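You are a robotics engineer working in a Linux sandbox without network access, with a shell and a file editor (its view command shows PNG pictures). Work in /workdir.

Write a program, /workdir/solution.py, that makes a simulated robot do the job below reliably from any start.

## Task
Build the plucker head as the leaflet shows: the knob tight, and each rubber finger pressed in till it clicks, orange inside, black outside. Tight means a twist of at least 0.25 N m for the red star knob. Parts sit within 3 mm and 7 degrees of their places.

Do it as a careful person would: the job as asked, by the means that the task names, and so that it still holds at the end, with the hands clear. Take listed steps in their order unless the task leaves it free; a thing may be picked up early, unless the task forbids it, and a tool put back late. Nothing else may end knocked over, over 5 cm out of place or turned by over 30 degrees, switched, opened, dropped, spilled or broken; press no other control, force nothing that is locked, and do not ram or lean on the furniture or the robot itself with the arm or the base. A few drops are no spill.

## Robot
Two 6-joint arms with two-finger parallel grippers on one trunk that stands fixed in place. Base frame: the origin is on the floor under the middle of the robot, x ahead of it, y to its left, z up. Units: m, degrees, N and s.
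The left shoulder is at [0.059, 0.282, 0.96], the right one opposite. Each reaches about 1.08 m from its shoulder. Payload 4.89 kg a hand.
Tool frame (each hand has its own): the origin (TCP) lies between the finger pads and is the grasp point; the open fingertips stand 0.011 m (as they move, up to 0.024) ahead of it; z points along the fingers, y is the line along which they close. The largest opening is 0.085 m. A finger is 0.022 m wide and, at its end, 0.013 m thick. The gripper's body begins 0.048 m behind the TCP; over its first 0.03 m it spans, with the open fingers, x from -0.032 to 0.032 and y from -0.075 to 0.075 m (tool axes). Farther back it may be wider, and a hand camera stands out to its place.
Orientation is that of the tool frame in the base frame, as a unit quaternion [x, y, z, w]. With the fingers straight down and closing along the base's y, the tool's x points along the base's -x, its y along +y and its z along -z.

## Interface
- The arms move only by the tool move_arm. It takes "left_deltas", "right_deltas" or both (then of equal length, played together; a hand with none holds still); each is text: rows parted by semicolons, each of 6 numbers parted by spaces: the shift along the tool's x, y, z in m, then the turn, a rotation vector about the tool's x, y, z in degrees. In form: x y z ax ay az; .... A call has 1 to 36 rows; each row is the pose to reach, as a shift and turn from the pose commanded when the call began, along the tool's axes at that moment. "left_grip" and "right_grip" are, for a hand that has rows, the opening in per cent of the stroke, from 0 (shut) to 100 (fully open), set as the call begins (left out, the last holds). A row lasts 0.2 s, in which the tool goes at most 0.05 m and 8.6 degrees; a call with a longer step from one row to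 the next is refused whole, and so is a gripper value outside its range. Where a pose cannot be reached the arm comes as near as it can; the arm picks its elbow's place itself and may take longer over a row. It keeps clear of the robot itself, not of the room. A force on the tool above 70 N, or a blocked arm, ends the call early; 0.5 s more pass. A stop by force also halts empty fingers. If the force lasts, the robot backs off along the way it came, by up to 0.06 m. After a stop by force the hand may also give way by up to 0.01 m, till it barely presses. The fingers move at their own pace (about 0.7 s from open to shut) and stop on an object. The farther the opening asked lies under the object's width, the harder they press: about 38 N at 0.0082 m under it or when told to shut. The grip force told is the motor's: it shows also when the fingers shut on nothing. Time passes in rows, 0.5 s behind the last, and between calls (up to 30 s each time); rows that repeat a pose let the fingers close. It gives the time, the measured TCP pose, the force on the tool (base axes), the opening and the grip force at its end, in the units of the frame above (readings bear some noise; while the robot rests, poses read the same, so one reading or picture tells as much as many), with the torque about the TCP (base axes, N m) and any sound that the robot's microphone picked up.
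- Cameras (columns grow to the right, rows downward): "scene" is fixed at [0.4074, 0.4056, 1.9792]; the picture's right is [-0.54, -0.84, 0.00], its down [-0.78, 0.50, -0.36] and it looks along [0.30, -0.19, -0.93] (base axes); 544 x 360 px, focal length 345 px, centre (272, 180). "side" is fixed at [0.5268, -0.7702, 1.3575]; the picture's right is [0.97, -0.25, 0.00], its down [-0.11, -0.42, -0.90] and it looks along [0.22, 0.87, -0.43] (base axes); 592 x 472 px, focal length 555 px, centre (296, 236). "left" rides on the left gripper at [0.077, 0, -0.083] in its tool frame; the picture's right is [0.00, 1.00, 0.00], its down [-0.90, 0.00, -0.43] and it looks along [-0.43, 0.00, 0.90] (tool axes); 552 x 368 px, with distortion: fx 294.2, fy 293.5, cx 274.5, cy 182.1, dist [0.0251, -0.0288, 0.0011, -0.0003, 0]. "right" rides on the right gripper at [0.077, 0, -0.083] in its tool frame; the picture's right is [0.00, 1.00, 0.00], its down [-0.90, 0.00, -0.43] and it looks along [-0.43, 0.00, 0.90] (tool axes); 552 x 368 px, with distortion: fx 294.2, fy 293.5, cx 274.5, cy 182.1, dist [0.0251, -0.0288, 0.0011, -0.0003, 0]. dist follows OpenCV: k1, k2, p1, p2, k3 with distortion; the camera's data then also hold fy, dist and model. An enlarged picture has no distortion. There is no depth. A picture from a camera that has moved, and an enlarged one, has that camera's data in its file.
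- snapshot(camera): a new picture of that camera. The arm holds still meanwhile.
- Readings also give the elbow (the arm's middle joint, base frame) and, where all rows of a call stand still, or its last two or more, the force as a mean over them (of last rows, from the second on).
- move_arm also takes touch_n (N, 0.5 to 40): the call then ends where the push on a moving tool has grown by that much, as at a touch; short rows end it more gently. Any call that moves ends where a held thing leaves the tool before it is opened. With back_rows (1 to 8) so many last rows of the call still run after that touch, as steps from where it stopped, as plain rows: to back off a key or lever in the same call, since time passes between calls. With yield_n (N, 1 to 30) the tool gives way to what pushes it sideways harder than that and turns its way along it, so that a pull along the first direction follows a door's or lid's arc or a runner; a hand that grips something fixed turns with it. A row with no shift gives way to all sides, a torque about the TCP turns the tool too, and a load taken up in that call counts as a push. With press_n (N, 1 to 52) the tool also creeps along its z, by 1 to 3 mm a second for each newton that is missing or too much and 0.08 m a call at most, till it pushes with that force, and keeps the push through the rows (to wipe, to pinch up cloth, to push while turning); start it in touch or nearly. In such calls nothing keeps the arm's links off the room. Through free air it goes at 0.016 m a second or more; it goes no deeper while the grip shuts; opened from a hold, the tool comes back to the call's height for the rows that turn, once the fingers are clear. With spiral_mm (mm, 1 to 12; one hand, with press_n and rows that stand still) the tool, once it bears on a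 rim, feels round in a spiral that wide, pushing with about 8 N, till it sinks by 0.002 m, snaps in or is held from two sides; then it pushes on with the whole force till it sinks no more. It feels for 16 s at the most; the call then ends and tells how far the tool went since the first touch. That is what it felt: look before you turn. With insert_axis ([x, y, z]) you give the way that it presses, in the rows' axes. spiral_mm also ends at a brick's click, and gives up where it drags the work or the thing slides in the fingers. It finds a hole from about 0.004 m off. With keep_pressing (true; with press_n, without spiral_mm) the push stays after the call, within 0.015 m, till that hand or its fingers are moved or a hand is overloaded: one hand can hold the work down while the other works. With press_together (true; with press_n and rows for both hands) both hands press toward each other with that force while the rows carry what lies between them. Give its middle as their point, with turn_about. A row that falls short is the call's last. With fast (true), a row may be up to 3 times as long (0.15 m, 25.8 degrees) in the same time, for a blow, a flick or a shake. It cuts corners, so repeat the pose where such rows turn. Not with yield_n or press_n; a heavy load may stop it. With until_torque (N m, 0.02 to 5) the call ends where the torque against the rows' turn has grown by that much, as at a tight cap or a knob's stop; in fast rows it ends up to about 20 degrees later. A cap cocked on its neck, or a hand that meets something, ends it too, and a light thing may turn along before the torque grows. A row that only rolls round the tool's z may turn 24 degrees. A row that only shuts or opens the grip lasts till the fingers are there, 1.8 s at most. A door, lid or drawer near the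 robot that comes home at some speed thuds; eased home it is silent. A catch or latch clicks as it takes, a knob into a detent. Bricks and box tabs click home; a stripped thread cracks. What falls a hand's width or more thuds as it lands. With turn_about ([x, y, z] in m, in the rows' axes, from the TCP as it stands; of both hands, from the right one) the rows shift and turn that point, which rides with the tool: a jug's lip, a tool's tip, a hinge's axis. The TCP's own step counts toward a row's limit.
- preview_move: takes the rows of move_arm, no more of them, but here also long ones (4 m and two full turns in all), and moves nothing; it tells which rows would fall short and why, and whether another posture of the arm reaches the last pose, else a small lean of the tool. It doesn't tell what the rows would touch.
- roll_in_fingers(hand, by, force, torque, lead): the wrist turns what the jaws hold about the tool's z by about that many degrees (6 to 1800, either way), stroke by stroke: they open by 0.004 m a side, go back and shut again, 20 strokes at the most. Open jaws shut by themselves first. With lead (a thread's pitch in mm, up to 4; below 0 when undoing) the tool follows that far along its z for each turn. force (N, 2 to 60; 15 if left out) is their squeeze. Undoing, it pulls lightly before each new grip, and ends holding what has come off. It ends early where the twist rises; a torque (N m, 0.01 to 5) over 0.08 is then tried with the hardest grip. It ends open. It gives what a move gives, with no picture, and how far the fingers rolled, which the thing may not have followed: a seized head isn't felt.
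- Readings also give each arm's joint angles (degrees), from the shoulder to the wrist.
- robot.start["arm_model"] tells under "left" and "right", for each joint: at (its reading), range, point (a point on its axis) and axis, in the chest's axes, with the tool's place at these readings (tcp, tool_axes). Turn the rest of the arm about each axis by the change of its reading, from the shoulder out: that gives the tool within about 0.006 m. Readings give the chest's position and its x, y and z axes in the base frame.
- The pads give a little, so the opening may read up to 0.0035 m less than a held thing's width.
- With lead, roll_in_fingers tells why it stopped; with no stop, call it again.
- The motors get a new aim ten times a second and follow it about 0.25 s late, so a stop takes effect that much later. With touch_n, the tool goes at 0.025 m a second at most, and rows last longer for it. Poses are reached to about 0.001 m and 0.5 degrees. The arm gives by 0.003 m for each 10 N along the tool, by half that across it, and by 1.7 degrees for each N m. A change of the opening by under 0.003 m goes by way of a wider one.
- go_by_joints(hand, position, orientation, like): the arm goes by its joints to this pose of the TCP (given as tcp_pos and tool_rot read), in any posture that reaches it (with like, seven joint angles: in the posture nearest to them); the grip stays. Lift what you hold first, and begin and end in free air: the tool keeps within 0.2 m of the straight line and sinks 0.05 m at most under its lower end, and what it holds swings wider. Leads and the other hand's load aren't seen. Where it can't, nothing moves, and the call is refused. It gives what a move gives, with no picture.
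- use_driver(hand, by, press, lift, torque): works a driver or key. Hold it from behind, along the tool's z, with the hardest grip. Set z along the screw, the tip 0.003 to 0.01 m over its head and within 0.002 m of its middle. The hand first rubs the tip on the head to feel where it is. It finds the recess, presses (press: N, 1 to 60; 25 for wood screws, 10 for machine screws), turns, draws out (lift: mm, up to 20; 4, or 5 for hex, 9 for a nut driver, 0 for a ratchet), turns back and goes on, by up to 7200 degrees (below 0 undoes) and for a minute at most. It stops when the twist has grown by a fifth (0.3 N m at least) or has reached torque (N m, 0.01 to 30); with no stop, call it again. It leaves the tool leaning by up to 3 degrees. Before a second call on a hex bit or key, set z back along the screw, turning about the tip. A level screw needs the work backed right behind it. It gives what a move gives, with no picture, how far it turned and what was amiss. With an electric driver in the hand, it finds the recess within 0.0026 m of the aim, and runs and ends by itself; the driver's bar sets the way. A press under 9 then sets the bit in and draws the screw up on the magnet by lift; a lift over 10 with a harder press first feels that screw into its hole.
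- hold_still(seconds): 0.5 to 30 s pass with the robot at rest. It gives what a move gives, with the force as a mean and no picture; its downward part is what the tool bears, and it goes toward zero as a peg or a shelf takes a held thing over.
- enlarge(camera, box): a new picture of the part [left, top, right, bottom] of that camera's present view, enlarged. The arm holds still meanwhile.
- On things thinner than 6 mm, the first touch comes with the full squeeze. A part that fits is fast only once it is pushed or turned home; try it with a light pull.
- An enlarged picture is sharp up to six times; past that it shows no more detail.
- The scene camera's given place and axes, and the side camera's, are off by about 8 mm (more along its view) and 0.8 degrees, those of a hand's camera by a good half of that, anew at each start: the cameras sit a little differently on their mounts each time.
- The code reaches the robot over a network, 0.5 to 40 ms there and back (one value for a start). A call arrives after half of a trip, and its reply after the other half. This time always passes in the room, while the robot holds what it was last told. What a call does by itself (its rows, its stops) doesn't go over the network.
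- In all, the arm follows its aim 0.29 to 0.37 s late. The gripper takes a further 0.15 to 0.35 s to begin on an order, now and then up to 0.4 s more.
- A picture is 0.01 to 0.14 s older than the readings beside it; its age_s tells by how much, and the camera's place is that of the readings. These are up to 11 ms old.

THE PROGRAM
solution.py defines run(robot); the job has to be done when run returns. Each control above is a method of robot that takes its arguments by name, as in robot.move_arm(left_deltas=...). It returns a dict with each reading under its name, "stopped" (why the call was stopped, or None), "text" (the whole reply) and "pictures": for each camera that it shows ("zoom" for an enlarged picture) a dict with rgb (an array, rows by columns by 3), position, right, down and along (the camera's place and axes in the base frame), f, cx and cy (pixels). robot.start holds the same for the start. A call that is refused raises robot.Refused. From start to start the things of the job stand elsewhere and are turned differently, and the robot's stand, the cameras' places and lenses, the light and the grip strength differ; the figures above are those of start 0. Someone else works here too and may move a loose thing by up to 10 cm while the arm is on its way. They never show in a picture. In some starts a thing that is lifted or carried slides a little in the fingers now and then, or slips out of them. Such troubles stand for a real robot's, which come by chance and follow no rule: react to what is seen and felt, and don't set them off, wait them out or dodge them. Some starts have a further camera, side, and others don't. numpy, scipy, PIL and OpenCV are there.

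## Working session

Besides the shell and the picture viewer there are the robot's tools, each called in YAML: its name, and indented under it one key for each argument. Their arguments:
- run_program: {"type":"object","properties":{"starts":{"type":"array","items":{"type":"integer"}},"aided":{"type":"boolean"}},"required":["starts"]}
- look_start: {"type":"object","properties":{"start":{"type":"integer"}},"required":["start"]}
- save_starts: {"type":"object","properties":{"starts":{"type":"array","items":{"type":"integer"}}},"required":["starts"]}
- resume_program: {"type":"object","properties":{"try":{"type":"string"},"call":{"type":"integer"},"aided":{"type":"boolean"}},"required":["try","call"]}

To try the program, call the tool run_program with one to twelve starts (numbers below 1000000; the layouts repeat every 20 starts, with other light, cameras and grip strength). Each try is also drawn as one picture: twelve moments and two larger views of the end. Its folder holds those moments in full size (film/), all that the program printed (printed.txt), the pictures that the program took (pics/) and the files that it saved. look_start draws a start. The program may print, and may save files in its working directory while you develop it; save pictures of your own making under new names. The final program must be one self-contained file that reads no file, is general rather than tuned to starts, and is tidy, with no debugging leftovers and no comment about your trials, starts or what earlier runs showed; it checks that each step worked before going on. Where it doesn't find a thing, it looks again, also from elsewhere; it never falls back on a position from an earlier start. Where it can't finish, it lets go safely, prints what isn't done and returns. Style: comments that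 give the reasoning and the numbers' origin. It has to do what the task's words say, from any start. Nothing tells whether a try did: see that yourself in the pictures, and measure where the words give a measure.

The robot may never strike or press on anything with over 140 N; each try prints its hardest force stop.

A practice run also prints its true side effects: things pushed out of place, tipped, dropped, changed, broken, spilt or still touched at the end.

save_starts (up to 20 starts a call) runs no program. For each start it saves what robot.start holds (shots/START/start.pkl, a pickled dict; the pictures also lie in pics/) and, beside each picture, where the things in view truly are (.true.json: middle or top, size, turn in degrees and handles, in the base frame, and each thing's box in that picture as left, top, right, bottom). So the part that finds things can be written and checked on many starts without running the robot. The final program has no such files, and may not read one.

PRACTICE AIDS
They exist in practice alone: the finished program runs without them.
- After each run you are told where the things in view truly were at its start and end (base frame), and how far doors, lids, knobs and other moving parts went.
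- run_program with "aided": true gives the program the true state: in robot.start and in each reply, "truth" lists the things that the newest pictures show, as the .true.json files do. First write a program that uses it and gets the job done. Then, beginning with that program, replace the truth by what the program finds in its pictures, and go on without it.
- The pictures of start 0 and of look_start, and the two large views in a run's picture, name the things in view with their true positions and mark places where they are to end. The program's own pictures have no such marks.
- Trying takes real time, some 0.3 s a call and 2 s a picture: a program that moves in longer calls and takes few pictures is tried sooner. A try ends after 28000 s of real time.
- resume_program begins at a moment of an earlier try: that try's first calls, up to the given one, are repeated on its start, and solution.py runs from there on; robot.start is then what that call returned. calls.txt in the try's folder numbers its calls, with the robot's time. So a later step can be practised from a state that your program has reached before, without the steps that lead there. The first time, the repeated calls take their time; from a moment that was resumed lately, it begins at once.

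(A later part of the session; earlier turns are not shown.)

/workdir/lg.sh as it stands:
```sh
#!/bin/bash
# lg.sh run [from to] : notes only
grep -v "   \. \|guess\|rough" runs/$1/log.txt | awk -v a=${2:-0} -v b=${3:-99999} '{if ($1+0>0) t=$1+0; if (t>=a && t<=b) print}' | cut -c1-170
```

```bash
cd /workdir && cat src/c_arm.py src/z_dev.py
```

```text
# ---------------------------------------------------------------------------------------------
# Arms
# ---------------------------------------------------------------------------------------------
STROKE = 85 * MM
STILL = np.zeros(6)
PLATE_WEIGHT = 3.6                # N; the other parts weigh less than the force readings' noise
GIVE = 0.3 * MM                   # of the arm, per newton along the tool
THREAD_PITCH = 1.25               # mm, of the hub's M8 stud


class Mishap(Exception):
    """A step did not work out; it is begun again after a new look."""


def leaning(pitch):
    """Tool axes with the fingers down, then pitched towards +x, away from the hand's camera."""
    return turn([0, -np.radians(pitch), 0]) @ np.diag([-1.0, 1.0, -1.0])


def balls_of(part):
    """The part as balls (x, y, z, radius), for keeping the hands clear of it."""
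    def ring(radius, z, size):
        points = circle(radius * MM, z * MM, max(1, int(6 * radius / size)))[:, :3]
        return np.c_[points, np.full(len(points), size * MM)]

    if part.kind in FINGERS:
        balls = [ring(0, z, max(finger_radius(z * MM) / MM, 8)) for z in np.linspace(7, 89, 14)]
    elif part.kind == "hub":
        base = rectangle(0.0, (73 * MM, 73 * MM), 7 * MM)[:, :3]
        balls = [np.c_[base, np.full(len(base), 7.5 * MM)], ring(30, 24, 13)]
        balls += [ring(0, z, 12) for z in range(40, 95, 10)]
    elif part.kind == "rack":           # the rim of its tray, and its own top
        rim = rectangle(0.0, (104 * MM, 131 * MM), 5 * MM)[::2, :3]
        top = np.array(list(itertools.product(np.linspace(-78, 78, 12), np.linspace(-106, 106, 16), [9], [9])))
        balls = [np.c_[rim, np.full(len(rim), 6 * MM)], top * MM]
    elif part.kind == "plate":
        balls = [ring(89, 7, 8), ring(68, 2, 13), ring(45, 2, 13), ring(12, 21, 10)]
    else:
        size = HEIGHT[part.kind] / MM / 2
        balls = [ring(RADIUS[part.kind] / MM - size, size, size)]
    balls = np.vstack(balls)
    return np.c_[part.p + balls[:, :3] @ part.R.T, balls[:, 3]]


def lowest(part):
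    return (balls_of(part) @ [0, 0, 1, -1]).min()


def clearance(p, R, opening, balls):
    """The least gap between the hand and the balls, for a list of tool poses."""
    balls = balls[np.linalg.norm(balls[:, :3] - p.mean(0), axis=1) < 0.3]
    gap = np.full(len(p), 0.1)
    if len(balls):
        local = (balls[:, :3] - p[:, None]) @ R
        for low, high in hand_boxes(opening):
            outside = np.maximum(np.maximum(low - local, local - high), 0)
            gap = np.minimum(gap, (np.linalg.norm(outside, axis=-1) - balls[:, 3]).min(1))
    return gap


def hang(R, boxes):
    """How far the boxes' lowest corner lies under the TCP, for tool axes R."""
    return -(R[..., 2, :] @ boxes[:, CORNERS, range(3)].reshape(-1, 3).T).min(-1)


def sag(part):
    """Extra room under a carried part: a finger can slide 30 mm before it leaves the pads."""
    return 20 * MM if part.kind in FINGERS else 0


def hand_balls(p, R, opening):
    """The hand at that pose as points on its boxes, for keeping the other hand clear of it."""
    boxes = hand_boxes(opening)
    lattice = np.indices((3, 3, 3)).reshape(3, -1).T / 2
    points = (boxes[:, :1] + lattice * np.diff(boxes, axis=1)).reshape(-1, 3)
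    return np.c_[p + points @ R.T, np.zeros(len(points))]


def between(start, end, step, degrees):
    """Evenly spaced poses after start, up to end."""
    (p0, R0), (p1, R1) = start, end
    vector = Rotation.from_matrix(R0.T @ R1).as_rotvec()
    count = int(max(np.linalg.norm(p1 - p0) / step, np.degrees(np.linalg.norm(vector)) / degrees)) + 1
    return [(p0 + (p1 - p0) * k / count, R0 @ turn(vector * k / count)) for k in range(1, count + 1)]


class Arm:
    """One arm with its hand and camera. held is the part in the jaws, in the tool frame."""

    def __init__(self, robot, side):
        self.robot, self.side = robot, side
        self.sign = 1 if side == "left" else -1
        self.base = np.array(robot.start["chest position"]) + [0.06, 0.42 * self.sign, 0]
        self.held, self.taken_at = None, None
        self.read(robot.start)
        self.camera = robot.start["pictures"][side]
        self.eye = (np.array(self.camera["position"]) - self.p) @ self.R
        self.sight = self.R.T @ np.array([self.camera[key] for key in ("right", "down", "along")]).T
        self.camera_error, self.calibrated = np.zeros(6), False

    def read(self, reply):
        self.reply = reply
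        self.p = np.array(reply[self.side + "_tcp_pos"], float)
        self.R = Rotation.from_quat(reply[self.side + "_tool_rot"]).as_matrix()
        self.opening = reply[self.side + "_opening"]
        self.force = np.array(reply.get(self.side + "_mean force", reply[self.side + "_wrist_force"]), float)

    def posture(self, p, R):
        """For tool poses: the span from shoulder to wrist (0.817 when stretched), the wrist's roll,
        and the sine of the tool's angle out of the arm's plane (the wrist is singular at 1).

        From the arm model: the last wrist joint is 0.242 behind the TCP and 0.1 from the one
        before it, and the arm's plane passes 0.134 beside the base axis."""
        z = R[..., 2]
        wrist = p - 0.242 * z - self.base
        heading = np.degrees(np.arctan2(wrist[..., 1], wrist[..., 0]) + self.sign * np.arcsin(
            np.minimum(0.134 / np.hypot(wrist[..., 0], wrist[..., 1]), 1)))
        ahead, across = bearings(heading), bearings(heading + 90)
        link = unit(np.cross(z, across))
        wrist = wrist - 0.1 * link
        roll = np.arctan2((np.cross(R[..., 0], link) * z).sum(-1), -(link * R[..., 0]).sum(-1))
        return np.hypot((wrist * ahead).sum(-1), wrist[..., 2]), np.degrees(roll), np.abs((z * across).sum(-1))

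    def strain(self, p, R):
        """A cost for tool poses: small for easy ones, infinite for those out of reach."""
        span, roll, sideways = self.posture(p, R)
        cost = (np.maximum(span - 0.78, 0) / 0.012) ** 2 + (roll / 60) ** 2
        return np.where((span < 0.805) & (np.abs(roll) < 150) & (sideways < 0.9), cost, np.inf)

    def heading(self, p):
        return np.degrees(np.arctan2(p[1] - self.base[1], p[0] - self.base[0]))

    def load(self):
        """The held part in the base frame."""
        return Part(self.held.kind, self.p + self.R @ self.held.p, self.R @ self.held.R)

    def take(self, part):
        self.held = Part(part.kind, (part.p - self.p) @ self.R, self.R.T @ part.R)

    def hang(self, R):
        """How far the hand, or what it holds, reaches or may slide under the TCP."""
        depth = hang(R, hand_boxes(0))
        if self.held is not None:
            balls = balls_of(self.held)
            depth = np.maximum(depth, (balls[:, 3] - R[..., 2, :] @ balls[:, :3].T).max(-1) + sag(self.held))
        return depth

    def order(self, control, **arguments):
        """Uses one of the robot's controls; a refusal is a mishap."""
        try:
            return getattr(self.robot, control)(**arguments)
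        except self.robot.Refused as refusal:
            raise Mishap(f"{control} was refused: {refusal}") from refusal

    def call(self, rows, opening=None, **options):
        """One move_arm call. Returns whether it was stopped; a lost part is a mishap."""
        options[self.side + "_deltas"] = "; ".join(" ".join(f"{value:.5f}" for value in row) for row in rows)
        if opening is not None:
            options[self.side + "_grip"] = float(np.clip(100 * opening / STROKE, 0, 100))
        self.read(self.order("move_arm", **options))
        trace(self, len(rows), {k: v for k, v in options.items() if "deltas" not in k})  #DEV
        if self.held is not None and (self.opening < 8 * MM or "left the" in str(self.reply["stopped"])):
            kind, self.held = self.held.kind, None
            raise Mishap(f"the {kind} part left the {self.side} hand")
        return bool(self.reply["stopped"])

    def set_jaws(self, opening):
        if opening:
            self.held = None
        self.call([STILL], opening)

    def move(self, *poses, opening=None, step=45 * MM, touch=None):
        """Straight lines through the poses. With touch (N), returns whether a touch ended the move."""
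        path = []
        for pose in poses:
            path += between(path[-1] if path else (self.p, self.R), pose, step, 8.2)
        path.append(path[-1])           # a still row, so that the next picture is taken at rest
        options = dict(touch_n=touch) if touch else {}
        for first in range(0, len(path), 36):
            # Rows count from the commanded pose, which the reading matches to 1 mm and 0.5 degrees.
            # A later call therefore begins by repeating the last pose, to take up that difference.
            rows = [np.r_[(p - self.p) @ self.R, Rotation.from_matrix(self.R.T @ R).as_rotvec(degrees=True)]
                    for p, R in path[first:first + 36]]
            if np.linalg.norm(rows[0][:3]) > 49 * MM or np.linalg.norm(rows[0][3:]) > 8.5:
                return self.move(*path[first:], opening=opening, step=step, touch=touch)
            if self.call(rows, opening, **options):
                if touch:
                    return True
                raise Mishap(f"the {self.side} arm was stopped: {self.reply['stopped']}")
        return False

    def rise(self, ceiling):
        """Straight up, till hand and load are over the ceiling height."""
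        if self.p[2] < ceiling + self.hang(self.R) - 1 * MM:
            self.move((np.r_[self.p[:2], ceiling + self.hang(self.R)], self.R))

    def settle(self, p, R, opening=None):
        """Goes to the pose, and once more if the first move ended off it."""
        for _ in range(2):
            self.move((p, R), opening=opening)
            if np.linalg.norm(self.p - p) < 0.9 * MM and Rotation.from_matrix(self.R.T @ R).magnitude() < 0.009:
                return
        if np.linalg.norm(self.p - p) > 4 * MM:
            raise Mishap(f"the {self.side} arm does not reach its aim")

    def travel(self, p, R, ceiling, opening=None):
        """Up, across with everything over the ceiling height, and down to the pose."""
        self.rise(ceiling)              # the jaws keep their width till they are clear
        stops = [(self.p, self.R), (p, R)]
        if abs(self.posture(p, R)[1] - self.posture(self.p, self.R)[1]) > 120:      # turn by way of zero roll
            middle = (self.p + p) / 2
            stops.insert(1, (middle, about_z(self.heading(middle)) @ leaning(20)))

        def raised(pose):
            return pose[0] + UP * max(0, ceiling + self.hang(pose[1]) - pose[0][2]), pose[1]

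        stops = [raised(pose) for pose in stops]
        path = [pose for leg in zip(stops, stops[1:]) for pose in between(*leg, 42 * MM, 8)]
        self.move(*map(raised, path), opening=opening)
        if np.linalg.norm(self.p - p) > 5 * MM:
            self.move((p, R))

    def look(self, target=None, radius=None):
        """A picture of a ball round the target, or of all that the camera sees."""
        height, width = self.camera["rgb"].shape[:2]
        half, middle = np.array([width, height]) / 2, np.array([width, height]) / 2
        if target is not None:
            seen = ((target - self.p) @ self.R - self.eye) @ self.sight
            half = half * np.clip(radius / seen[2] * self.camera["f"] / half[1], 1 / 6, 1)
            middle = np.clip(seen[:2] / seen[2] * self.camera["f"] + [self.camera["cx"], self.camera["cy"]],
                             half, 2 * middle - half)
        box = [int(round(value)) for value in np.r_[middle - half, middle + half]]
        picture = self.order("enlarge", camera=self.side, box=box)["pictures"]["zoom"]
        view = View(picture, self.p, self.R, self.opening, self.camera_error)
        keep(view, self, picture)  #DEV
        return view

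    def look_from(self, target, radius, distance, slant, bearing, ceiling):
        """Looks at the target with about that slant from the vertical and that bearing from the arm's
        own heading; flatter, straighter or from farther off as far as reach and ceiling demand."""
        own_slant = angle_between(self.sight[:, 2], UP)
        choices = []
        for flatter in range(0, 75 - slant, 5):
            for straighter in (0, 0.25, 0.5, 0.75, 1):
                R = about_z(self.heading(target) + bearing * (1 - straighter)) @ leaning(slant + flatter - own_slant)
                farther = np.arange(0, 0.35, 0.02)
                p = target - (self.sight[:, 2] * (distance + farther[:, None]) + self.eye) @ R.T
                good = np.isfinite(self.strain(p, R)) & (self.posture(p, R)[0] < 0.795) \
                    & (p[:, 2] - self.hang(R) > ceiling)
                if good.any():
                    k = good.argmax()
                    choices.append((flatter / 10 + straighter * abs(bearing) / 20 + farther[k] / 0.05, p[k], R))
        if not choices:
            raise Mishap(f"the {self.side} camera cannot be brought to bear")
        _, p, R = min(choices, key=lambda choice: choice[0])
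        self.travel(p, R, ceiling, None if self.held else STROKE)
        return self.look(target, radius) if radius else self.look()

    def measure_load(self, fingers=()):
        """Finds where the held part now sits in the jaws, with those other fingers in the background."""
        part = self.load()
        view = self.look(part.middle, RADIUS.get(part.kind, 55 * MM) + 15 * MM)
        for finger in fingers:
            if finger.kind == part.kind:        # no edge shows against its own colour
                hide(finger, [view])
        # The pads fix it along their closing line. It may have swung or slid between them; the
        # farther that is, the more clearly it has to explain the picture better.
        searches = [(0, 3 * MM, (2, 0.7, 2, 1.5, 4, 4))]
        for drop in (0, 8, 16, 24, 32, -8, -16) if part.kind in FINGERS else (0,):
            searches.append((drop * MM, 7 * MM, (6, 1, 8, 2, 12, 12)))
        best = max(agreement(part, [view]), 0.4)
        note("in hand", part.kind, "as is", round(agreement(part, [view]), 2), "opening", self.opening * 1e3)  #DEV
        for drop, span, slack in searches:
            if best > 0.8:
                break
            guess = Part(part.kind, part.p - drop * UP, part.R)
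            share = fit(guess, [view], span, slack, frame=self.R)
            merit = share - 0.03 - 0.003 * np.linalg.norm(guess.p - part.p) / MM \
                - 0.01 * angle_between(guess.axis, part.axis)
            if merit > best:
                note("     taken", drop * 1e3, round(share, 2), (guess.p - part.p) * 1e3, np.degrees(Rotation.from_matrix(guess.R @ part.R.T).as_rotvec() @ self.R))  #DEV
                best = merit
                self.take(guess)
        show(view, [self.load()])  #DEV

    def feel_in(self, newtons, millimetres):
        """Presses the held part straight down, feeling for its seat in a spiral."""
        self.call([STILL] * 3, press_n=newtons, spiral_mm=millimetres, insert_axis=(-UP @ self.R).round(4).tolist())

    def bears_more(self):
        """Whether more than the held part hangs on the hand."""
        return -self.force[2] > PLATE_WEIGHT * (self.held.kind == "plate") + 2.2

    def press(self, newtons):
        """Presses down, and goes on doing so till this hand is moved."""
        self.call([STILL] * 12, press_n=newtons, keep_pressing=True, insert_axis=(-UP @ self.R).round(4).tolist())

    def pull(self, newtons, seconds):
        """Strains the arm upwards by as much as gives that force on a fixed thing, and waits."""
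        self.move((self.p + (newtons + self.force[2]) * GIVE * UP, self.R))
        self.read(self.order("hold_still", seconds=seconds))
        trace(self, 0, "pull")  #DEV

    def resists_pull(self):
        """Whether the held part is fast. The joints' friction takes up about half of the first strain."""
        self.pull(10, 0.5)
        return -self.force[2] > 3.5

    def roll(self, degrees, torque):
        """Turns the knob between the jaws along its thread; returns why that stopped."""
        self.read(self.order("roll_in_fingers", hand=self.side, by=degrees, force=20, torque=torque, lead=THREAD_PITCH))
        trace(self, 0, "roll")  #DEV
        return self.reply["stopped"] or ""

    def heard(self, *sounds):
        return any(line.startswith("heard") and sound in line
                   for line in self.reply["text"].splitlines() for sound in sounds)


#DEVBEGIN
import pickle as _pickle, time as _time
from PIL import Image as _Image
DEV = dict(n=0, t=0.0, pics=[])
np.set_printoptions(precision=2, suppress=True, linewidth=200)
Part.__repr__ = lambda s: "%s %s tilt %.1f yaw %.1f" % (s.kind, np.round(s.p * 1e3, 1), s.tilt, np.degrees(np.arctan2(s.R[1, 0], s.R[0, 0]) if s.tilt < 20 else np.arctan2(s.axis[1], s.axis[0])))
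def note(*a):
    open("log.txt", "a").write("%6.1f " % DEV["t"] + " ".join(("%.2f" % x) if isinstance(x, float) else str(x) for x in a) + "\n")
def trace(arm, n, options):
    r = arm.reply; DEV["t"] = r["time_s"]; DEV["n"] += 1
    extra = [l for l in r["text"].split("\n") if l and not l.startswith(("left_", "right_", "time_s", "chest ")) and "joints allow" not in l]
    open("log.txt", "a").write("%6.1f    . %s n=%d %s p=%s F=%s T=%s o=%.1f %s %s\n" % (r["time_s"], arm.side[0], n, options or "", np.round(arm.p * 1e3, 1), np.round(arm.force, 1), r[arm.side + "_torque"], arm.opening * 1e3, r["stopped"] or "", extra or ""))
def keep(view, arm, picture):
    view.index = len(DEV["pics"])
    DEV["pics"].append((arm.side, {k: v for k, v in picture.items() if k != "rgb"}, arm.p, arm.R, arm.opening, arm.camera_error.copy(), arm.held and (arm.held.kind, arm.held.p.copy(), arm.held.R.copy()), DEV["t"]))
def show(v, parts):
    im = (255 * (v.rgb / 255) ** 0.75 * (0.7 + 0.3 * v.clear[..., None])).astype(np.uint8).copy()
    for p in parts:
        P, N, d = v.edges(p, 0.0016)
        for u, x in zip(v.project(P), d):
            cv2.circle(im, tuple(np.rint(u * 16).astype(int)), 16, (0, 255, 0) if abs(x) < 0.0008 else (255, 0, 255), -1, cv2.LINE_AA, 4)
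    _Image.fromarray(im).save("v%03d_%04d.jpg" % (v.index, DEV["t"]), quality=85)
def finish():
    _pickle.dump(DEV["pics"], open("views.pkl", "wb"))
#DEVEND
```

```bash
cd /workdir && cat src/a_shapes.py src/b_vision.py | head -c 29000
```

```text
"""Builds the plucker head in the leaflet's order: seal ring, plate, washer, knob, four orange
fingers in the inner holes, eight black fingers in the outer holes.

All measuring is done with the hand cameras, by fitting the outlines of the parts' known shapes to
edges in pictures from several sides. The plate's holes also serve as the calibration target.
Lengths are in m, angles in degrees unless they are rotation vectors.
"""
import copy
import itertools

import cv2
import numpy as np
from scipy import ndimage, optimize, signal, spatial
from scipy.spatial.transform import Rotation

MM = 0.001
UP = np.array([0.0, 0.0, 1.0])
TABLE = 0.84                      # height of the bench top

# ---------------------------------------------------------------------------------------------
# Shapes, measured in calibrated close-up pictures. A part's origin is the middle of its
# underside and its z is its axis.
# ---------------------------------------------------------------------------------------------
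FINGERS = ("orange", "black")
HEIGHT = dict(hub=101.5 * MM, ring=12 * MM, plate=14 * MM, washer=9 * MM, knob=21 * MM,
              orange=97 * MM, black=97 * MM, rack=18 * MM)
RADIUS = dict(ring=27 * MM, plate=97 * MM, washer=18 * MM, knob=22 * MM)
LABEL = np.array([0, -63.8, 15.2]) * MM       # middle of the black label on the hub's base
HOLES = {                         # radius of the hole circle, bearings from the square hole's side
    "orange": (45.8 * MM, np.arange(4) * 90.0),
    "black": (76.7 * MM, np.arange(8) * 45.0 + 22.5)}
# A finger's profile as (height, radius): stub, collar, shank, the ribs' crests, tip.
PROFILE = np.array([(0, 0), (0.01, 6), (2, 7.8), (11.99, 7.8), (12, 13.2), (16, 13.2), (19, 11.2), (38, 10.7),
                    (43, 10.9), (90.6, 8.1), (94.5, 7), (96.99, 4.7), (97, 0)]) * MM
PROFILE_RIMS = np.array([1, 2, 4, 9, 10, 11])       # corners that can show against the background
PROFILE_SIDES = np.r_[4, 8, 13, 15, 21:38:4, 43:91:5.95] * MM


def unit(v):
    return v / np.maximum(np.linalg.norm(v, axis=-1, keepdims=True), 1e-12)


def turn(vector):
    return Rotation.from_rotvec(vector).as_matrix()


def about_z(degrees):
    return turn(UP * np.radians(degrees))


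def angle_between(a, b):
    return np.degrees(np.arccos(np.clip(a @ b, -1, 1)))


def swing(a, b):
    """The shortest rotation that takes direction a to direction b."""
    return turn(unit(np.cross(a, b)) * np.radians(angle_between(a, b)))


def bearings(degrees):
    a = np.radians(degrees)
    return np.stack([np.cos(a), np.sin(a), 0 * a], -1)


def circle(radius, z, count, middle=0.0, sign=1, lobes=0.0):
    """Points and in-plane normals of a level circle, with six lobes of that relative height."""
    a = np.arange(count) * 360.0 / count
    wave = np.radians(6 * a)[:, None]
    size = 1 + lobes * np.cos(wave)
    normals = unit(bearings(a) * size + bearings(a + 90) * 6 * lobes * np.sin(wave))
    return np.hstack([middle + radius * size * bearings(a) + z * UP, sign * normals])


def rectangle(middle, half, z, sign=1):
    """Points, 6 mm apart, and in-plane normals of a level rectangle."""
    rows = []
    for k in range(4):
        out, along = bearings(90.0 * k), bearings(90.0 * k + 90)
        length = half[1 - k % 2] - 4 * MM
        for s in np.linspace(-length, length, int(length / (3 * MM)) + 2):
            rows.append(np.r_[middle + out * half[k % 2] + along * s + z * UP, sign * out])
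    return np.array(rows)


def hole_middles(colour):
    radius, angles = HOLES[colour]
    return radius * bearings(angles)


# Edges of the top faces. Normals point to the side where the part's own tone (View.tone) is lower.
EDGES = dict(
    ring=np.vstack([circle(26.8 * MM, 11.6 * MM, 48), circle(15.45 * MM, 11.6 * MM, 32, sign=-1)]),
    washer=np.vstack([circle(17.9 * MM, 8.1 * MM, 48), circle(4.45 * MM, 8.1 * MM, 12, sign=-1)]),
    knob=np.vstack([circle(18.65 * MM, 20.9 * MM, 60, lobes=0.114),
                    circle(3.85 * MM, 20.9 * MM, 12, sign=-1, lobes=0.114)]),
    plate=np.vstack([circle(8.24 * MM, 14 * MM, 16, middle, -1)
                     for colour in FINGERS for middle in hole_middles(colour)]),
    hub=np.vstack([rectangle(LABEL, (44.6 * MM, 8.75 * MM), 0, -1),
                   rectangle(0.0, (79 * MM, 79 * MM), 13.9 * MM),        # base
                   circle(37.4 * MM, 34.6 * MM, 32)]),                   # dome
    rack=np.vstack([rectangle(0.0, (86.5 * MM, 114.5 * MM), 18 * MM)]
                   + [circle(8.8 * MM, 18 * MM, 16, np.array([x, y, 0]) * MM, -1)
                      for x in (-61.7, 0, 61.7) for y in (-90, -30, 30, 90)]))
REPEATS = dict(ring=1, washer=1, knob=60, plate=90, hub=360, rack=180)      # turn after which it looks the same


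class Part:
    """A thing of the job and the best knowledge of its pose in the base frame."""

    def __init__(self, kind, p, R=np.eye(3)):
        self.kind, self.p, self.R = kind, np.array(p, float), np.array(R)
        self.share = 0.0                # of its outline that was seen when it was found

    def copy(self):
        return Part(self.kind, self.p, self.R)

    @property
    def axis(self):
        return self.R[:, 2]

    @property
    def tilt(self):
        return angle_between(self.axis, UP)

    @property
    def middle(self):
        return self.at(HEIGHT[self.kind] / 2)

    def at(self, height):
        return self.p + np.multiply.outer(height, self.axis)

    def outline(self, eye):
        """Edge points as seen from the eye, each with its normal across the line of sight."""
        eye = (eye - self.p) @ self.R
        edges = finger_silhouette(eye) if self.kind in FINGERS else EDGES[self.kind]
        points, normals = edges[:, :3].copy(), edges[:, 3:6]
        if self.kind in ("ring", "washer"):     # where their low outer wall shows, its lower edge stands out
            wall = (((eye - points) * normals).sum(1) > 0) & ((points * normals).sum(1) > 0)
            points[wall, 2] = HEIGHT[self.kind] - points[wall, 2]
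        tangents = edges[:, 6:] if self.kind in FINGERS else np.cross(UP, normals)
        across = unit(np.cross(tangents, eye - points))
        across *= np.sign((across * normals).sum(1))[:, None]
        return self.p + points @ self.R.T, across @ self.R.T


def finger_radius(height):
    return np.interp(height, *PROFILE.T)


def finger_silhouette(eye):
    """Points, normals and tangents of a finger's silhouette, all in its own frame."""
    facing = np.degrees(np.arctan2(eye[1], eye[0]))
    heights = np.repeat(PROFILE_SIDES, 2)[:, None]
    radii = finger_radius(heights)
    graze = np.degrees(np.arccos(np.minimum(radii[:, 0] / np.hypot(*eye[:2]), 1)))
    out = bearings(facing + graze * np.resize([1, -1], len(graze)))
    sides = np.hstack([radii * out + heights * UP, out, 0 * out + UP])

    rims = np.repeat(PROFILE_RIMS, 20)
    out = bearings(facing + 18.0 * np.arange(len(rims)))
    points = PROFILE[rims, 1:] * out + PROFILE[rims, :1] * UP
    faces = unit(np.diff(PROFILE, axis=0))
    below, above = (faces[k, :1] * out - faces[k, 1:] * UP for k in (rims - 1, rims))
    # A rim is part of the silhouette where just one of its two faces is turned to the eye ...
    shown = ((eye - points) * below).sum(1) * ((eye - points) * above).sum(1) < 0
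    rows = np.vstack([sides, np.hstack([points, below + above, np.cross(UP, out)])[shown]])
    # ... and where the line of sight meets no other part of the finger.
    sight = rows[:, None, :3] + unit(eye - rows[:, :3])[:, None] * np.arange(-60, 61, 3)[:, None] * MM
    return rows[(np.hypot(sight[..., 0], sight[..., 1]) > finger_radius(sight[..., 2]) - 0.3 * MM).all(1)]


def fingertip(opening):
    """How far the jaws' tips stand ahead of the TCP: they swing on links 57 mm long."""
    swung = np.sqrt(57.15 ** 2 - (opening / MM / 2 - 5) ** 2) - 43.1
    return (11 + swung * 13 / 14) * MM


def hand_boxes(opening):
    """The hand as boxes [low corner, high corner] in the tool frame; the first six are the jaws."""
    w, tip = opening / MM / 2, fingertip(opening) / MM
    boxes = []
    for x, y0, y1, z0, z1 in ((11, w, w + 13, tip - 37, tip),            # pad
                              (19, w + 1, w + 31, tip - 58, tip - 35),   # knuckle
                              (19, w + 15, 75, -90, -30)):               # outer link
        boxes += [[(-x, y0, z0), (x, y1, z1)], [(-x, -y1, z0), (x, -y0, z1)]]
    boxes += [[(-32, -45, -100), (32, 45, -48)], [(-38, -38, -200), (38, 38, -90)],    # body
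              [(-55, -25, -115), (-30, 25, -80)], [(30, -15, -112), (96, 15, -80)],    # plug, camera
              [(-58, -58, -320), (58, 58, -185)]]                                      # wrist
    return np.array(boxes) * MM


# ---------------------------------------------------------------------------------------------
# Pictures
# ---------------------------------------------------------------------------------------------
# Middle and half width of each colour's hue; brass and orange overlap and are told apart by shape.
HUES = dict(ring=(215, 20), knob=(0, 14), washer=(44, 18), orange=(34, 14), tray=(140, 30))
CORNERS = np.array([(i, j, k) for i in (0, 1) for j in (0, 1) for k in (0, 1)])


def ramp(values, low, high):
    return np.clip((values - low) / (high - low), 0, 1).astype(np.float32)


def blur(image, sigma):
    return cv2.GaussianBlur(image, (0, 0), sigma)


class View:
    """An undistorted picture from a hand camera.

    error is that camera's mounting error (shift and rotation vector in the tool frame). All views
    of a camera share the array, so a calibration also corrects the pictures taken before it."""

    def __init__(self, picture, tcp, tool, opening, error):
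        self.rgb = picture["rgb"].astype(np.float32)
        self.tool, self.error = tool, error
        self.told_eye = np.array(picture["position"], float)
        self.told_axes = Rotation.from_matrix(
            np.array([picture["right"], picture["down"], picture["along"]]).T).as_matrix()
        self.f = picture["f"]
        self.centre = np.array([picture["cx"], picture["cy"]]) - 0.5    # pixel middles are whole numbers
        self.images = {}
        self.clear = np.ones(self.rgb.shape[:2], np.float32)            # 0 where the jaws hide the scene
        margin = np.array([[-2 * MM], [2 * MM]])
        for box in hand_boxes(opening)[:6]:
            self.blank(self.clear, tcp + (box + margin)[CORNERS, range(3)] @ tool.T)

    def copy(self):
        """The same view with a clear sight of its own."""
        twin = copy.copy(self)
        twin.clear = self.clear.copy()
        return twin

    @property
    def eye(self):
        return self.told_eye + self.tool @ self.error[:3]

    def to_camera(self, points):
        return (points - self.eye) @ turn(self.tool @ self.error[3:]) @ self.told_axes

    def project(self, points):
        seen = self.to_camera(points)
        return seen[..., :2] / np.maximum(seen[..., 2:], 10 * MM) * self.f + self.centre

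    def sample(self, image, points):
        """The image's values at a 2-D array of points; 0 outside the picture."""
        pixels = np.clip(self.project(points), -9, 9999).astype(np.float32)
        return cv2.remap(image, pixels, None, cv2.INTER_LINEAR)

    def blank(self, image, points):
        cv2.fillConvexPoly(image, cv2.convexHull(np.rint(self.project(points)).astype(np.int32)), 0)

    def flatten(self, image, grid, z):
        """The image as it falls on the level plane z, with the grid's cells as pixels."""
        origin, dx, dy = self.to_camera(np.array([grid.point(i, j, z) for i, j in ((0, 0), (1, 0), (0, 1))]))
        lens = np.array([[self.f, 0, self.centre[0]], [0, self.f, self.centre[1]], [0, 0, 1]])
        warp = lens @ np.array([dy - origin, dx - origin, origin]).T
        return cv2.warpPerspective(image, warp, grid.shape[::-1], flags=cv2.INTER_LINEAR | cv2.WARP_INVERSE_MAP)

    def tone(self, kind):
        """An image in which that kind of part is brighter than what lies round it."""
        if kind not in self.images:
            r, g, b = cv2.split(self.rgb)
            if kind in ("black", "hub"):      # logarithmic, so that edges count alike in shade and glare
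                self.images[kind] = np.log((r + g + b) / 3 + 10) * (-80 if kind == "black" else 80)
            elif kind in ("ring", "washer"):  # relative to the brightness, so that a shaded wall counts as the part
                self.images[kind] = (b - (r + g) / 2 if kind == "ring" else r - b) * 100 / ((r + g + b) / 3 + 25)
            elif kind == "orange":            # low on the green tray and on the red knob alike
                self.images[kind] = np.minimum(r - b, 1.7 * (g - b))
            else:
                self.images[kind] = r - (g + b) / 2 if kind == "knob" else (r + b) / 2
        return self.images[kind]

    def likeness(self, kind):
        """From 0 to 1: how well each pixel has that kind of part's colour."""
        if ("like", kind) not in self.images:
            hue, saturation, value = cv2.split(cv2.cvtColor(blur(self.rgb, 0.7) / 255, cv2.COLOR_RGB2HSV))
            if kind == "black":
                # Black rubber has 0.2 to 0.6 of the brightness of the steel round it. A closing wider
                # than a finger at the height of the bench gives that background.
                width = int(50 * MM * self.f / (self.eye[2] - TABLE)) | 1
                background = cv2.morphologyEx(value, cv2.MORPH_CLOSE, np.ones((width, width), np.uint8))
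                background = np.minimum(background, 1.2 * np.median(value[self.clear > 0]))
                like = ramp(value / (background + 1e-3), 0.8, 0.6) * ramp(saturation, 0.55, 0.4)
            else:
                middle, half = HUES[kind]
                like = ramp(np.abs((hue - middle + 180) % 360 - 180), half, half - 5) * ramp(saturation, 0.3, 0.45)
            self.images["like", kind] = like
        return self.images["like", kind]

    def edges(self, part, span):
        """For the part's outline points in clear sight: the points, their normals, and how far
        along each the nearest strong edge lies (NaN if none within the span)."""
        points, normals = part.outline(self.eye)
        if len(points):
            shown = self.sample(self.clear, points[:, None])[:, 0] > 0.99
            points, normals = points[shown], normals[shown]
        if not len(points):
            return points, normals, np.zeros(0)
        pixel = np.linalg.norm(part.middle - self.eye) / self.f
        span = max(span, 2 * pixel)
        sigma = max(1.0, span / pixel / 8)
        reach = int(span / pixel + 3 * sigma) + 1
        steps = np.arange(-reach, reach + 1)
        lines = points[:, None] + normals[:, None] * (steps * pixel)[:, None]
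        profile = self.sample(self.tone(part.kind), lines)
        # Scaled so that a sharp step gives its own height, in grey levels.
        fall = -2.5 * sigma * ndimage.gaussian_filter1d(profile, sigma, axis=1, order=1, mode="nearest")
        usable = ndimage.minimum_filter1d(self.sample(self.clear, lines), int(4 * sigma) | 1, axis=1) > 0.99
        peak = usable & (fall > 5) & (fall == ndimage.maximum_filter1d(fall, 3, axis=1))
        merit = peak * fall * np.clip(1.2 - (steps * pixel / span) ** 2, 0, 1)
        rows, best = np.arange(len(points)), np.clip(merit.argmax(1), 1, len(steps) - 2)
        before, top, after = (fall[rows, best + k] for k in (-1, 0, 1))
        offsets = steps[best] + 0.5 * (before - after) / np.minimum(before - 2 * top + after, -1e-6)
        return points, normals, np.where(merit[rows, best] > 0, offsets * pixel, np.nan)


def fit(part, views, first_span, slack, frame=np.eye(3), error=None):
    """Moves the part till its outline lies on the edges in the views; returns the share that does.

    slack tells how far the pose may be off, along (mm) and about (degrees) the frame's axes. If the
    views' camera error is given, it is fitted too."""
    slack = np.r_[np.array(slack[:3]) * MM, np.radians(slack[3:])]
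    if error is not None:
        slack = np.r_[slack, [6 * MM] * 3, [np.radians(0.5)] * 3]       # the mounts' stated tolerance
    moved = np.zeros(len(slack))
    for span in np.r_[first_span, np.geomspace(first_span, 1 * MM, 6), 1 * MM]:
        slopes, offsets = [], []
        pivot = part.middle
        for view in views:
            points, normals, found = view.edges(part, span)
            columns = [normals @ frame, np.cross(points - pivot, normals) @ frame]
            if error is not None:
                columns += [-normals @ view.tool, -np.cross(points - view.eye, normals) @ view.tool]
            slopes.append(np.hstack(columns)[np.isfinite(found)])
            offsets.append(found[np.isfinite(found)])
        slopes, offsets = np.vstack(slopes), np.concatenate(offsets)
        step = np.zeros(len(slack))
        for scale in span * np.array([1, 0.5, 0.3, 0.25]):              # reweighting drops stray edges
            weights = 1 / (scale ** 2 + (offsets - slopes @ step) ** 2) / 4     # neighbours share their errors
            step = np.linalg.solve(slopes.T * weights @ slopes + np.diag(slack ** -2),
                                   slopes.T * weights @ offsets - moved * slack ** -2)
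        moved += step
        spin = turn(frame @ step[3:6])
        part.p, part.R = pivot + frame @ step[:3] + spin @ (part.p - pivot), spin @ part.R
        if error is not None:
            error += step[6:]
    return agreement(part, views)


def agreement(part, views):
    """The share of the part's outline that lies within 0.8 mm, or else one pixel, of an edge."""
    hits = []
    for view in views:
        near = max(0.8 * MM, np.linalg.norm(part.middle - view.eye) / view.f)
        hits.extend(np.abs(view.edges(part, 2 * near)[2]) < near)
    return np.sum(hits) / (len(hits) + 5)


class Grid:
    """Square cells over the part of the bench that the arms reach."""
    cell = 2.5 * MM
    corner = np.array([0.52, -0.75])
    shape = (224, 640)

    def point(self, i, j, z):
        return np.r_[self.corner + self.cell * np.array([i, j]), z]


GRID = Grid()


def candidates(kind, views, floor, count=4):
    """The likeliest poses of a flat part whose underside is at the height floor, best first.

    Edge directions, as complex numbers on the plane of the part's top face, are averaged over the
    views and correlated with its outline at every turn."""
    edges = EDGES[kind]
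    edges = edges[np.abs(edges[:, 2] - edges[0, 2]) < 2 * MM]
    z = floor + edges[0, 2]
    field, seen = 0, 0
    for view in views:
        image = 100 * view.likeness(kind) if kind in HUES else view.tone(kind)
        pixels_per_cell = GRID.cell * view.f / (view.eye[2] - z)
        flat = blur(view.flatten(blur(image, pixels_per_cell / 3), GRID, z), 0.7)
        clear = cv2.erode(view.flatten(view.clear, GRID, z), np.ones((5, 5)))
        down_x, down_y = np.gradient(-flat)
        field = field + clear * (down_x + 1j * down_y) / np.hypot(np.hypot(down_x, down_y), 4)
        seen = seen + clear
    field = field / (seen + 0.5)
    half = int(np.linalg.norm(edges[:, :2], axis=1).max() / GRID.cell) + 1
    scores = []
    yaws = np.arange(0, REPEATS[kind], 10 if kind == "knob" else 3)
    for yaw in yaws:
        points, normals = edges[:, :3] @ about_z(yaw).T, edges[:, 3:] @ about_z(yaw).T
        kernel = np.zeros((2 * half + 1,) * 2, np.complex64)
        np.add.at(kernel, tuple(half - np.rint(points[:, :2].T / GRID.cell).astype(int)),
                  normals[:, 0] - 1j * normals[:, 1])
        scores.append(signal.fftconvolve(field, kernel, "same").real.astype(np.float32) / len(edges))
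    best, best_yaw = np.max(scores, 0), yaws[np.argmax(scores, 0)]
    peaks = np.argwhere((best == ndimage.maximum_filter(best, 15)) & (best > 0.2))
    peaks = sorted(peaks, key=lambda cell: -best[tuple(cell)])[:count]
    return [Part(kind, GRID.point(i, j, floor), about_z(best_yaw[i, j])) for i, j in peaks]


def hide(part, views):
    """Takes a finger, or the hub's black label, out of the views' clear sight."""
    if part.kind == "hub":
        points = LABEL + rectangle(0.0, (50 * MM, 12 * MM), 0)[:, :3]
    else:
        points = np.vstack([circle(radius * MM, z * MM, 10)[:, :3] for radius, z in ((9.5, -1.5), (15, 14), (9.5, 98.5))])
    points = part.p + points @ part.R.T
    for view in views:
        if view.to_camera(points)[:, 2].min() > 0.02:
            view.blank(view.clear, points)


def support(finger, views):
    """From 0 to 1: how well the views that see the finger's axis show its colour there."""
    line = finger.at(np.linspace(18, 88, 12) * MM)[None]
    clear = np.array([view.sample(view.clear, line) for view in views])
    like = np.array([view.sample(view.likeness(finger.kind), line) for view in views])
    return np.mean((clear * like).sum(0) / (clear.sum(0) + 0.5))


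def finger_guesses(colour, views, slanting):
    """Rough poses of fingers, as lists of alternatives: upright ones, then slanting ones if asked for.

    A voxel counts as solid to the degree that every view which sees it shows the colour there."""
    heights = TABLE + np.arange(6, 103, 6) * MM
    images = [np.dstack([view.clear * view.likeness(colour), view.clear]) for view in views]
    sums = np.array([sum(view.flatten(image, GRID, z) for view, image in zip(views, images)) for z in heights])
    solid = (sums[..., 0] / (sums[..., 1] + 0.7)) ** 2
    column = blur(solid[(heights > TABLE + 0.02) & (heights < TABLE + 0.09)].mean(0), 1.5)
    cells = np.argwhere((column == ndimage.maximum_filter(column, 7)) & (column > 0.4))
    for i, j in sorted(cells, key=lambda cell: -column[tuple(cell)]):
        yield [Part(colour, GRID.point(i, j, TABLE + 2 * MM))]
    if not slanting:
        return
    smooth = ndimage.gaussian_filter(solid, (0.5, 1.5, 1.5))
    seeds = np.argwhere((smooth == ndimage.maximum_filter(smooth, (3, 9, 9))) & (smooth > 0.4))
    slopes = np.radians(np.arange(-50, 51, 10))[:, None, None]
    directions = (np.cos(slopes) * bearings(np.arange(0, 180, 6.0)) + np.sin(slopes) * UP).reshape(-1, 3)
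    steps = np.arange(-20, 21) * 4 * MM
    scale = np.array([GRID.cell, GRID.cell, heights[1] - heights[0]])
    for k, i, j in sorted(seeds, key=lambda seed: -smooth[tuple(seed)])[:60]:
        # The best 80 mm stretch of any line through the seed, and that of the nearly level lines.
        lines = np.array([i, j, k]) + directions[:, None] * steps[:, None] / scale
        values = ndimage.map_coordinates(smooth, np.moveaxis(lines[..., [2, 0, 1]], -1, 0), order=1)
        means = ndimage.uniform_filter1d(values, 21, axis=1, mode="constant")
        for best in {means.argmax(), (means * (np.abs(directions[:, 2:]) < 0.2)).argmax()}:
            line, step = np.unravel_index(best, means.shape)
            if means[line, step] > 0.35:
                middle = GRID.point(i, j, heights[k]) + directions[line] * steps[step]
                yield [Part(colour, middle - way * back * MM, swing(UP, way))       # either end may be the foot
                       for back in (48, 40, 56) for way in (directions[line], -directions[line])]


def find_fingers(views, known):
    """The fingers in the views, in any pose, other than the known parts; best first.

    Each finger that is found is hidden, so that it neither vouches for a phantom nor counts against
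    a finger behind it. Clear fits are taken at once, doubtful ones last and best first."""
    views = [view.copy() for view in views]
    for part in known:
        hide(part, views)
    found = []

    def accept(finger):
        if support(finger, views) > 0.55:
            found.append(finger)
            hide(finger, views)

    for slanting in (False, True):
        doubtful = []
        for colour in FINGERS:
            for guesses in finger_guesses(colour, views, slanting):
                if support(guesses[0], views) < 0.5:
                    continue
                slack = (4, 4, 4, 1, 1, 1) if len(guesses) == 1 else (8, 8, 8, 12, 12, 12)
                near = [view for view in views if view.sample(view.clear, guesses[0].at(PROFILE_SIDES)[None]).any()]
                shares = [fit(guess, near, 6 * MM, slack) for guess in guesses[:2]]
                if max(shares) > 0.3:
                    shares += [fit(guess, near, 6 * MM, slack) for guess in guesses[2:]]
                finger = guesses[np.argmax(shares)]
                finger.share = fit(finger, near, 4 * MM, slack) if max(shares) > 0.4 else 0
                note("   guess", colour, finger.middle * 1e3, round(finger.tilt), np.round(shares, 2), finger.share, support(finger, views))  #DEV
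                if finger.share > 0.75:
                    accept(finger)
                elif finger.share > 0.45:
                    doubtful.append(finger)
    for finger in sorted(doubtful, key=lambda finger: -finger.share):
        accept(finger)
    return sorted(found, key=lambda finger: -finger.share)
```

```bash
cd /workdir && ./lg.sh 035_start19 | grep -n "MISHAP\|hold tray\|lifted\|last look" | head -50; ls runs/035_start19 | head -20
```

```text
21:  64.5 last look left ring [704.3 521.9 840.2] tilt 1.2 yaw -0.1 0.82 [-0.03  0.29  0.27] cost 0.00
22:  71.5 lifted [-0.05 -0.11 -0.27]
32:  91.8 last look left black [857.6  13.7 840.3] tilt 0.1 yaw 0.0 0.91 [0.89 0.52 0.14] cost 0.60
33:  98.3 lifted [-0.28 -0.13 -0.27]
38: 116.3 last look left plate [832.8 325.8 844. ] tilt 0.1 yaw 19.8 0.95 [ 0.29  0.33 -0.15] cost 0.00
39: 124.1 lifted [-0.23  0.03 -3.16]
47: 153.1 last look left washer [648.6 341.8 845. ] tilt 1.1 yaw -0.0 0.78 [-0.23  0.11 -0.  ] cost 0.90
48: 160.3 lifted [-0.14  0.03 -3.02]
49: 161.3 hold tray 28.75 [0.79 0.26 0.84] [ 0.16  0.62 -0.77]
50: 357.8 MISHAP something came up with the washer part
64: 403.1 last look left washer [648.5 341.7 847.5] tilt 1.5 yaw 0.0 0.74 [-0.26  0.12  0.16] cost 1.20
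65: 411.2 lifted [-0.47  0.37 -3.29]
66: 412.2 hold tray 20.01 [0.76 0.3  0.84] [ 0.16  0.62 -0.77]
67: 594.8 MISHAP the right arm was stopped: stopped in row 1 (left hand): the held thing left the tool; the commanded pose is now the measured one
68: 596.2 MISHAP the washer part left the left hand
69: 674.8 MISHAP the washer is nowhere to be seen
85: 721.0 last look left washer [648.6 345.8 849.1] tilt 14.7 yaw -1.8 0.85 [ 1.04  0.42 -1.25] cost 0.00
86: 728.1 lifted [-0.17 -0.05 -0.65]
93: 742.9 MISHAP the washer part left the left hand
108: 786.4 last look left knob [639.3 196.  842.7] tilt 12.1 yaw 76.5 0.78 [-0.21  0.36  0.49] cost 0.00
109: 793.4 lifted [0.06 0.1  0.08]
141:1083.9 last look left orange [ 642.6 -157.2  840.7] tilt 0.2 yaw -0.0 0.90 [-0.03 -0.62  0.27] cost 0.10
142:1091.3 lifted [-0.13  0.16  0.05]
150:1118.2 last look right orange [ 845.4 -474.6  841.3] tilt 0.5 yaw -0.0 0.90 [ 0.09 -0.12  0.34] cost 0.10
151:1124.8 lifted [ 0.03 -0.05 -0.59]
160:1151.5 last look left orange [633.7 -34.3 841.5] tilt 0.3 yaw 0.0 0.90 [-0.38 -0.38  0.2 ] cost 0.00
161:1157.8 lifted [-0.11  0.26 -0.14]
169:1179.6 last look right orange [ 734. -434.  841.] tilt 0.4 yaw 0.0 0.90 [-0.01 -0.09  0.55] cost 0.00
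170:1186.9 lifted [ 0.23 -0.07 -0.19]
181:1213.4 last look right black [816.4 -90.7 840.6] tilt 0.3 yaw 0.0 0.92 [-0.37  0.54  0.34] cost 0.70
182:1219.8 lifted [ 0.05  0.06 -0.2 ]
190:1243.7 last look right black [ 751.6 -117.6  840.2] tilt 0.1 yaw 0.0 0.83 [-0.04  0.1   0.5 ] cost 0.60
191:1250.3 lifted [-0.28  0.14 -0.3 ]
199:1281.9 last look left black [ 624.7 -230.2  840. ] tilt 0.3 yaw 0.0 0.85 [ 0.34 -0.69  0.68] cost 0.30
200:1289.3 lifted [ 0.09  0.19 -0.19]
207:1314.3 last look left black [749.  158.1 840.1] tilt 0.0 yaw -0.0 0.90 [0.12 0.67 0.48] cost 0.10
208:1321.9 lifted [ 0.03  0.03 -0.52]
216:1346.2 last look right black [ 824.4 -299.   846.4] tilt 0.2 yaw 0.0 0.90 [-0.59  0.09  0.71] cost 0.00
217:1353.7 lifted [ 0.07 -0.26 -0.22]
227:1373.2 last look right black [671.  -88.7 840.3] tilt 0.2 yaw 0.0 0.84 [-0.27 -0.3   0.3 ] cost 0.10
228:1379.5 lifted [-0.06  0.01 -0.15]
236:1398.0 last look right black [ 625.5 -332.7  839.5] tilt 0.6 yaw 0.0 0.90 [-0.31 -0.48  0.17] cost 0.00
237:1404.3 lifted [-0.13  0.14  0.01]
250:1423.1 last look right black [ 825.6 -359.5  846.3] tilt 0.1 yaw 0.0 0.90 [-0.04 -0.21  0.78] cost 0.00
251:1429.4 lifted [0.   0.05 0.12]
calls.txt
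film
film.png
log.txt
pics
printed.txt
solution.py
v006_0024.jpg
v007_0024.jpg
v008_0024.jpg
v009_0024.jpg
v010_0034.jpg
v011_0034.jpg
v012_0034.jpg
v013_0040.jpg
v014_0040.jpg
v015_0045.jpg
v016_0045.jpg
v017_0049.jpg
v018_0049.jpg
```

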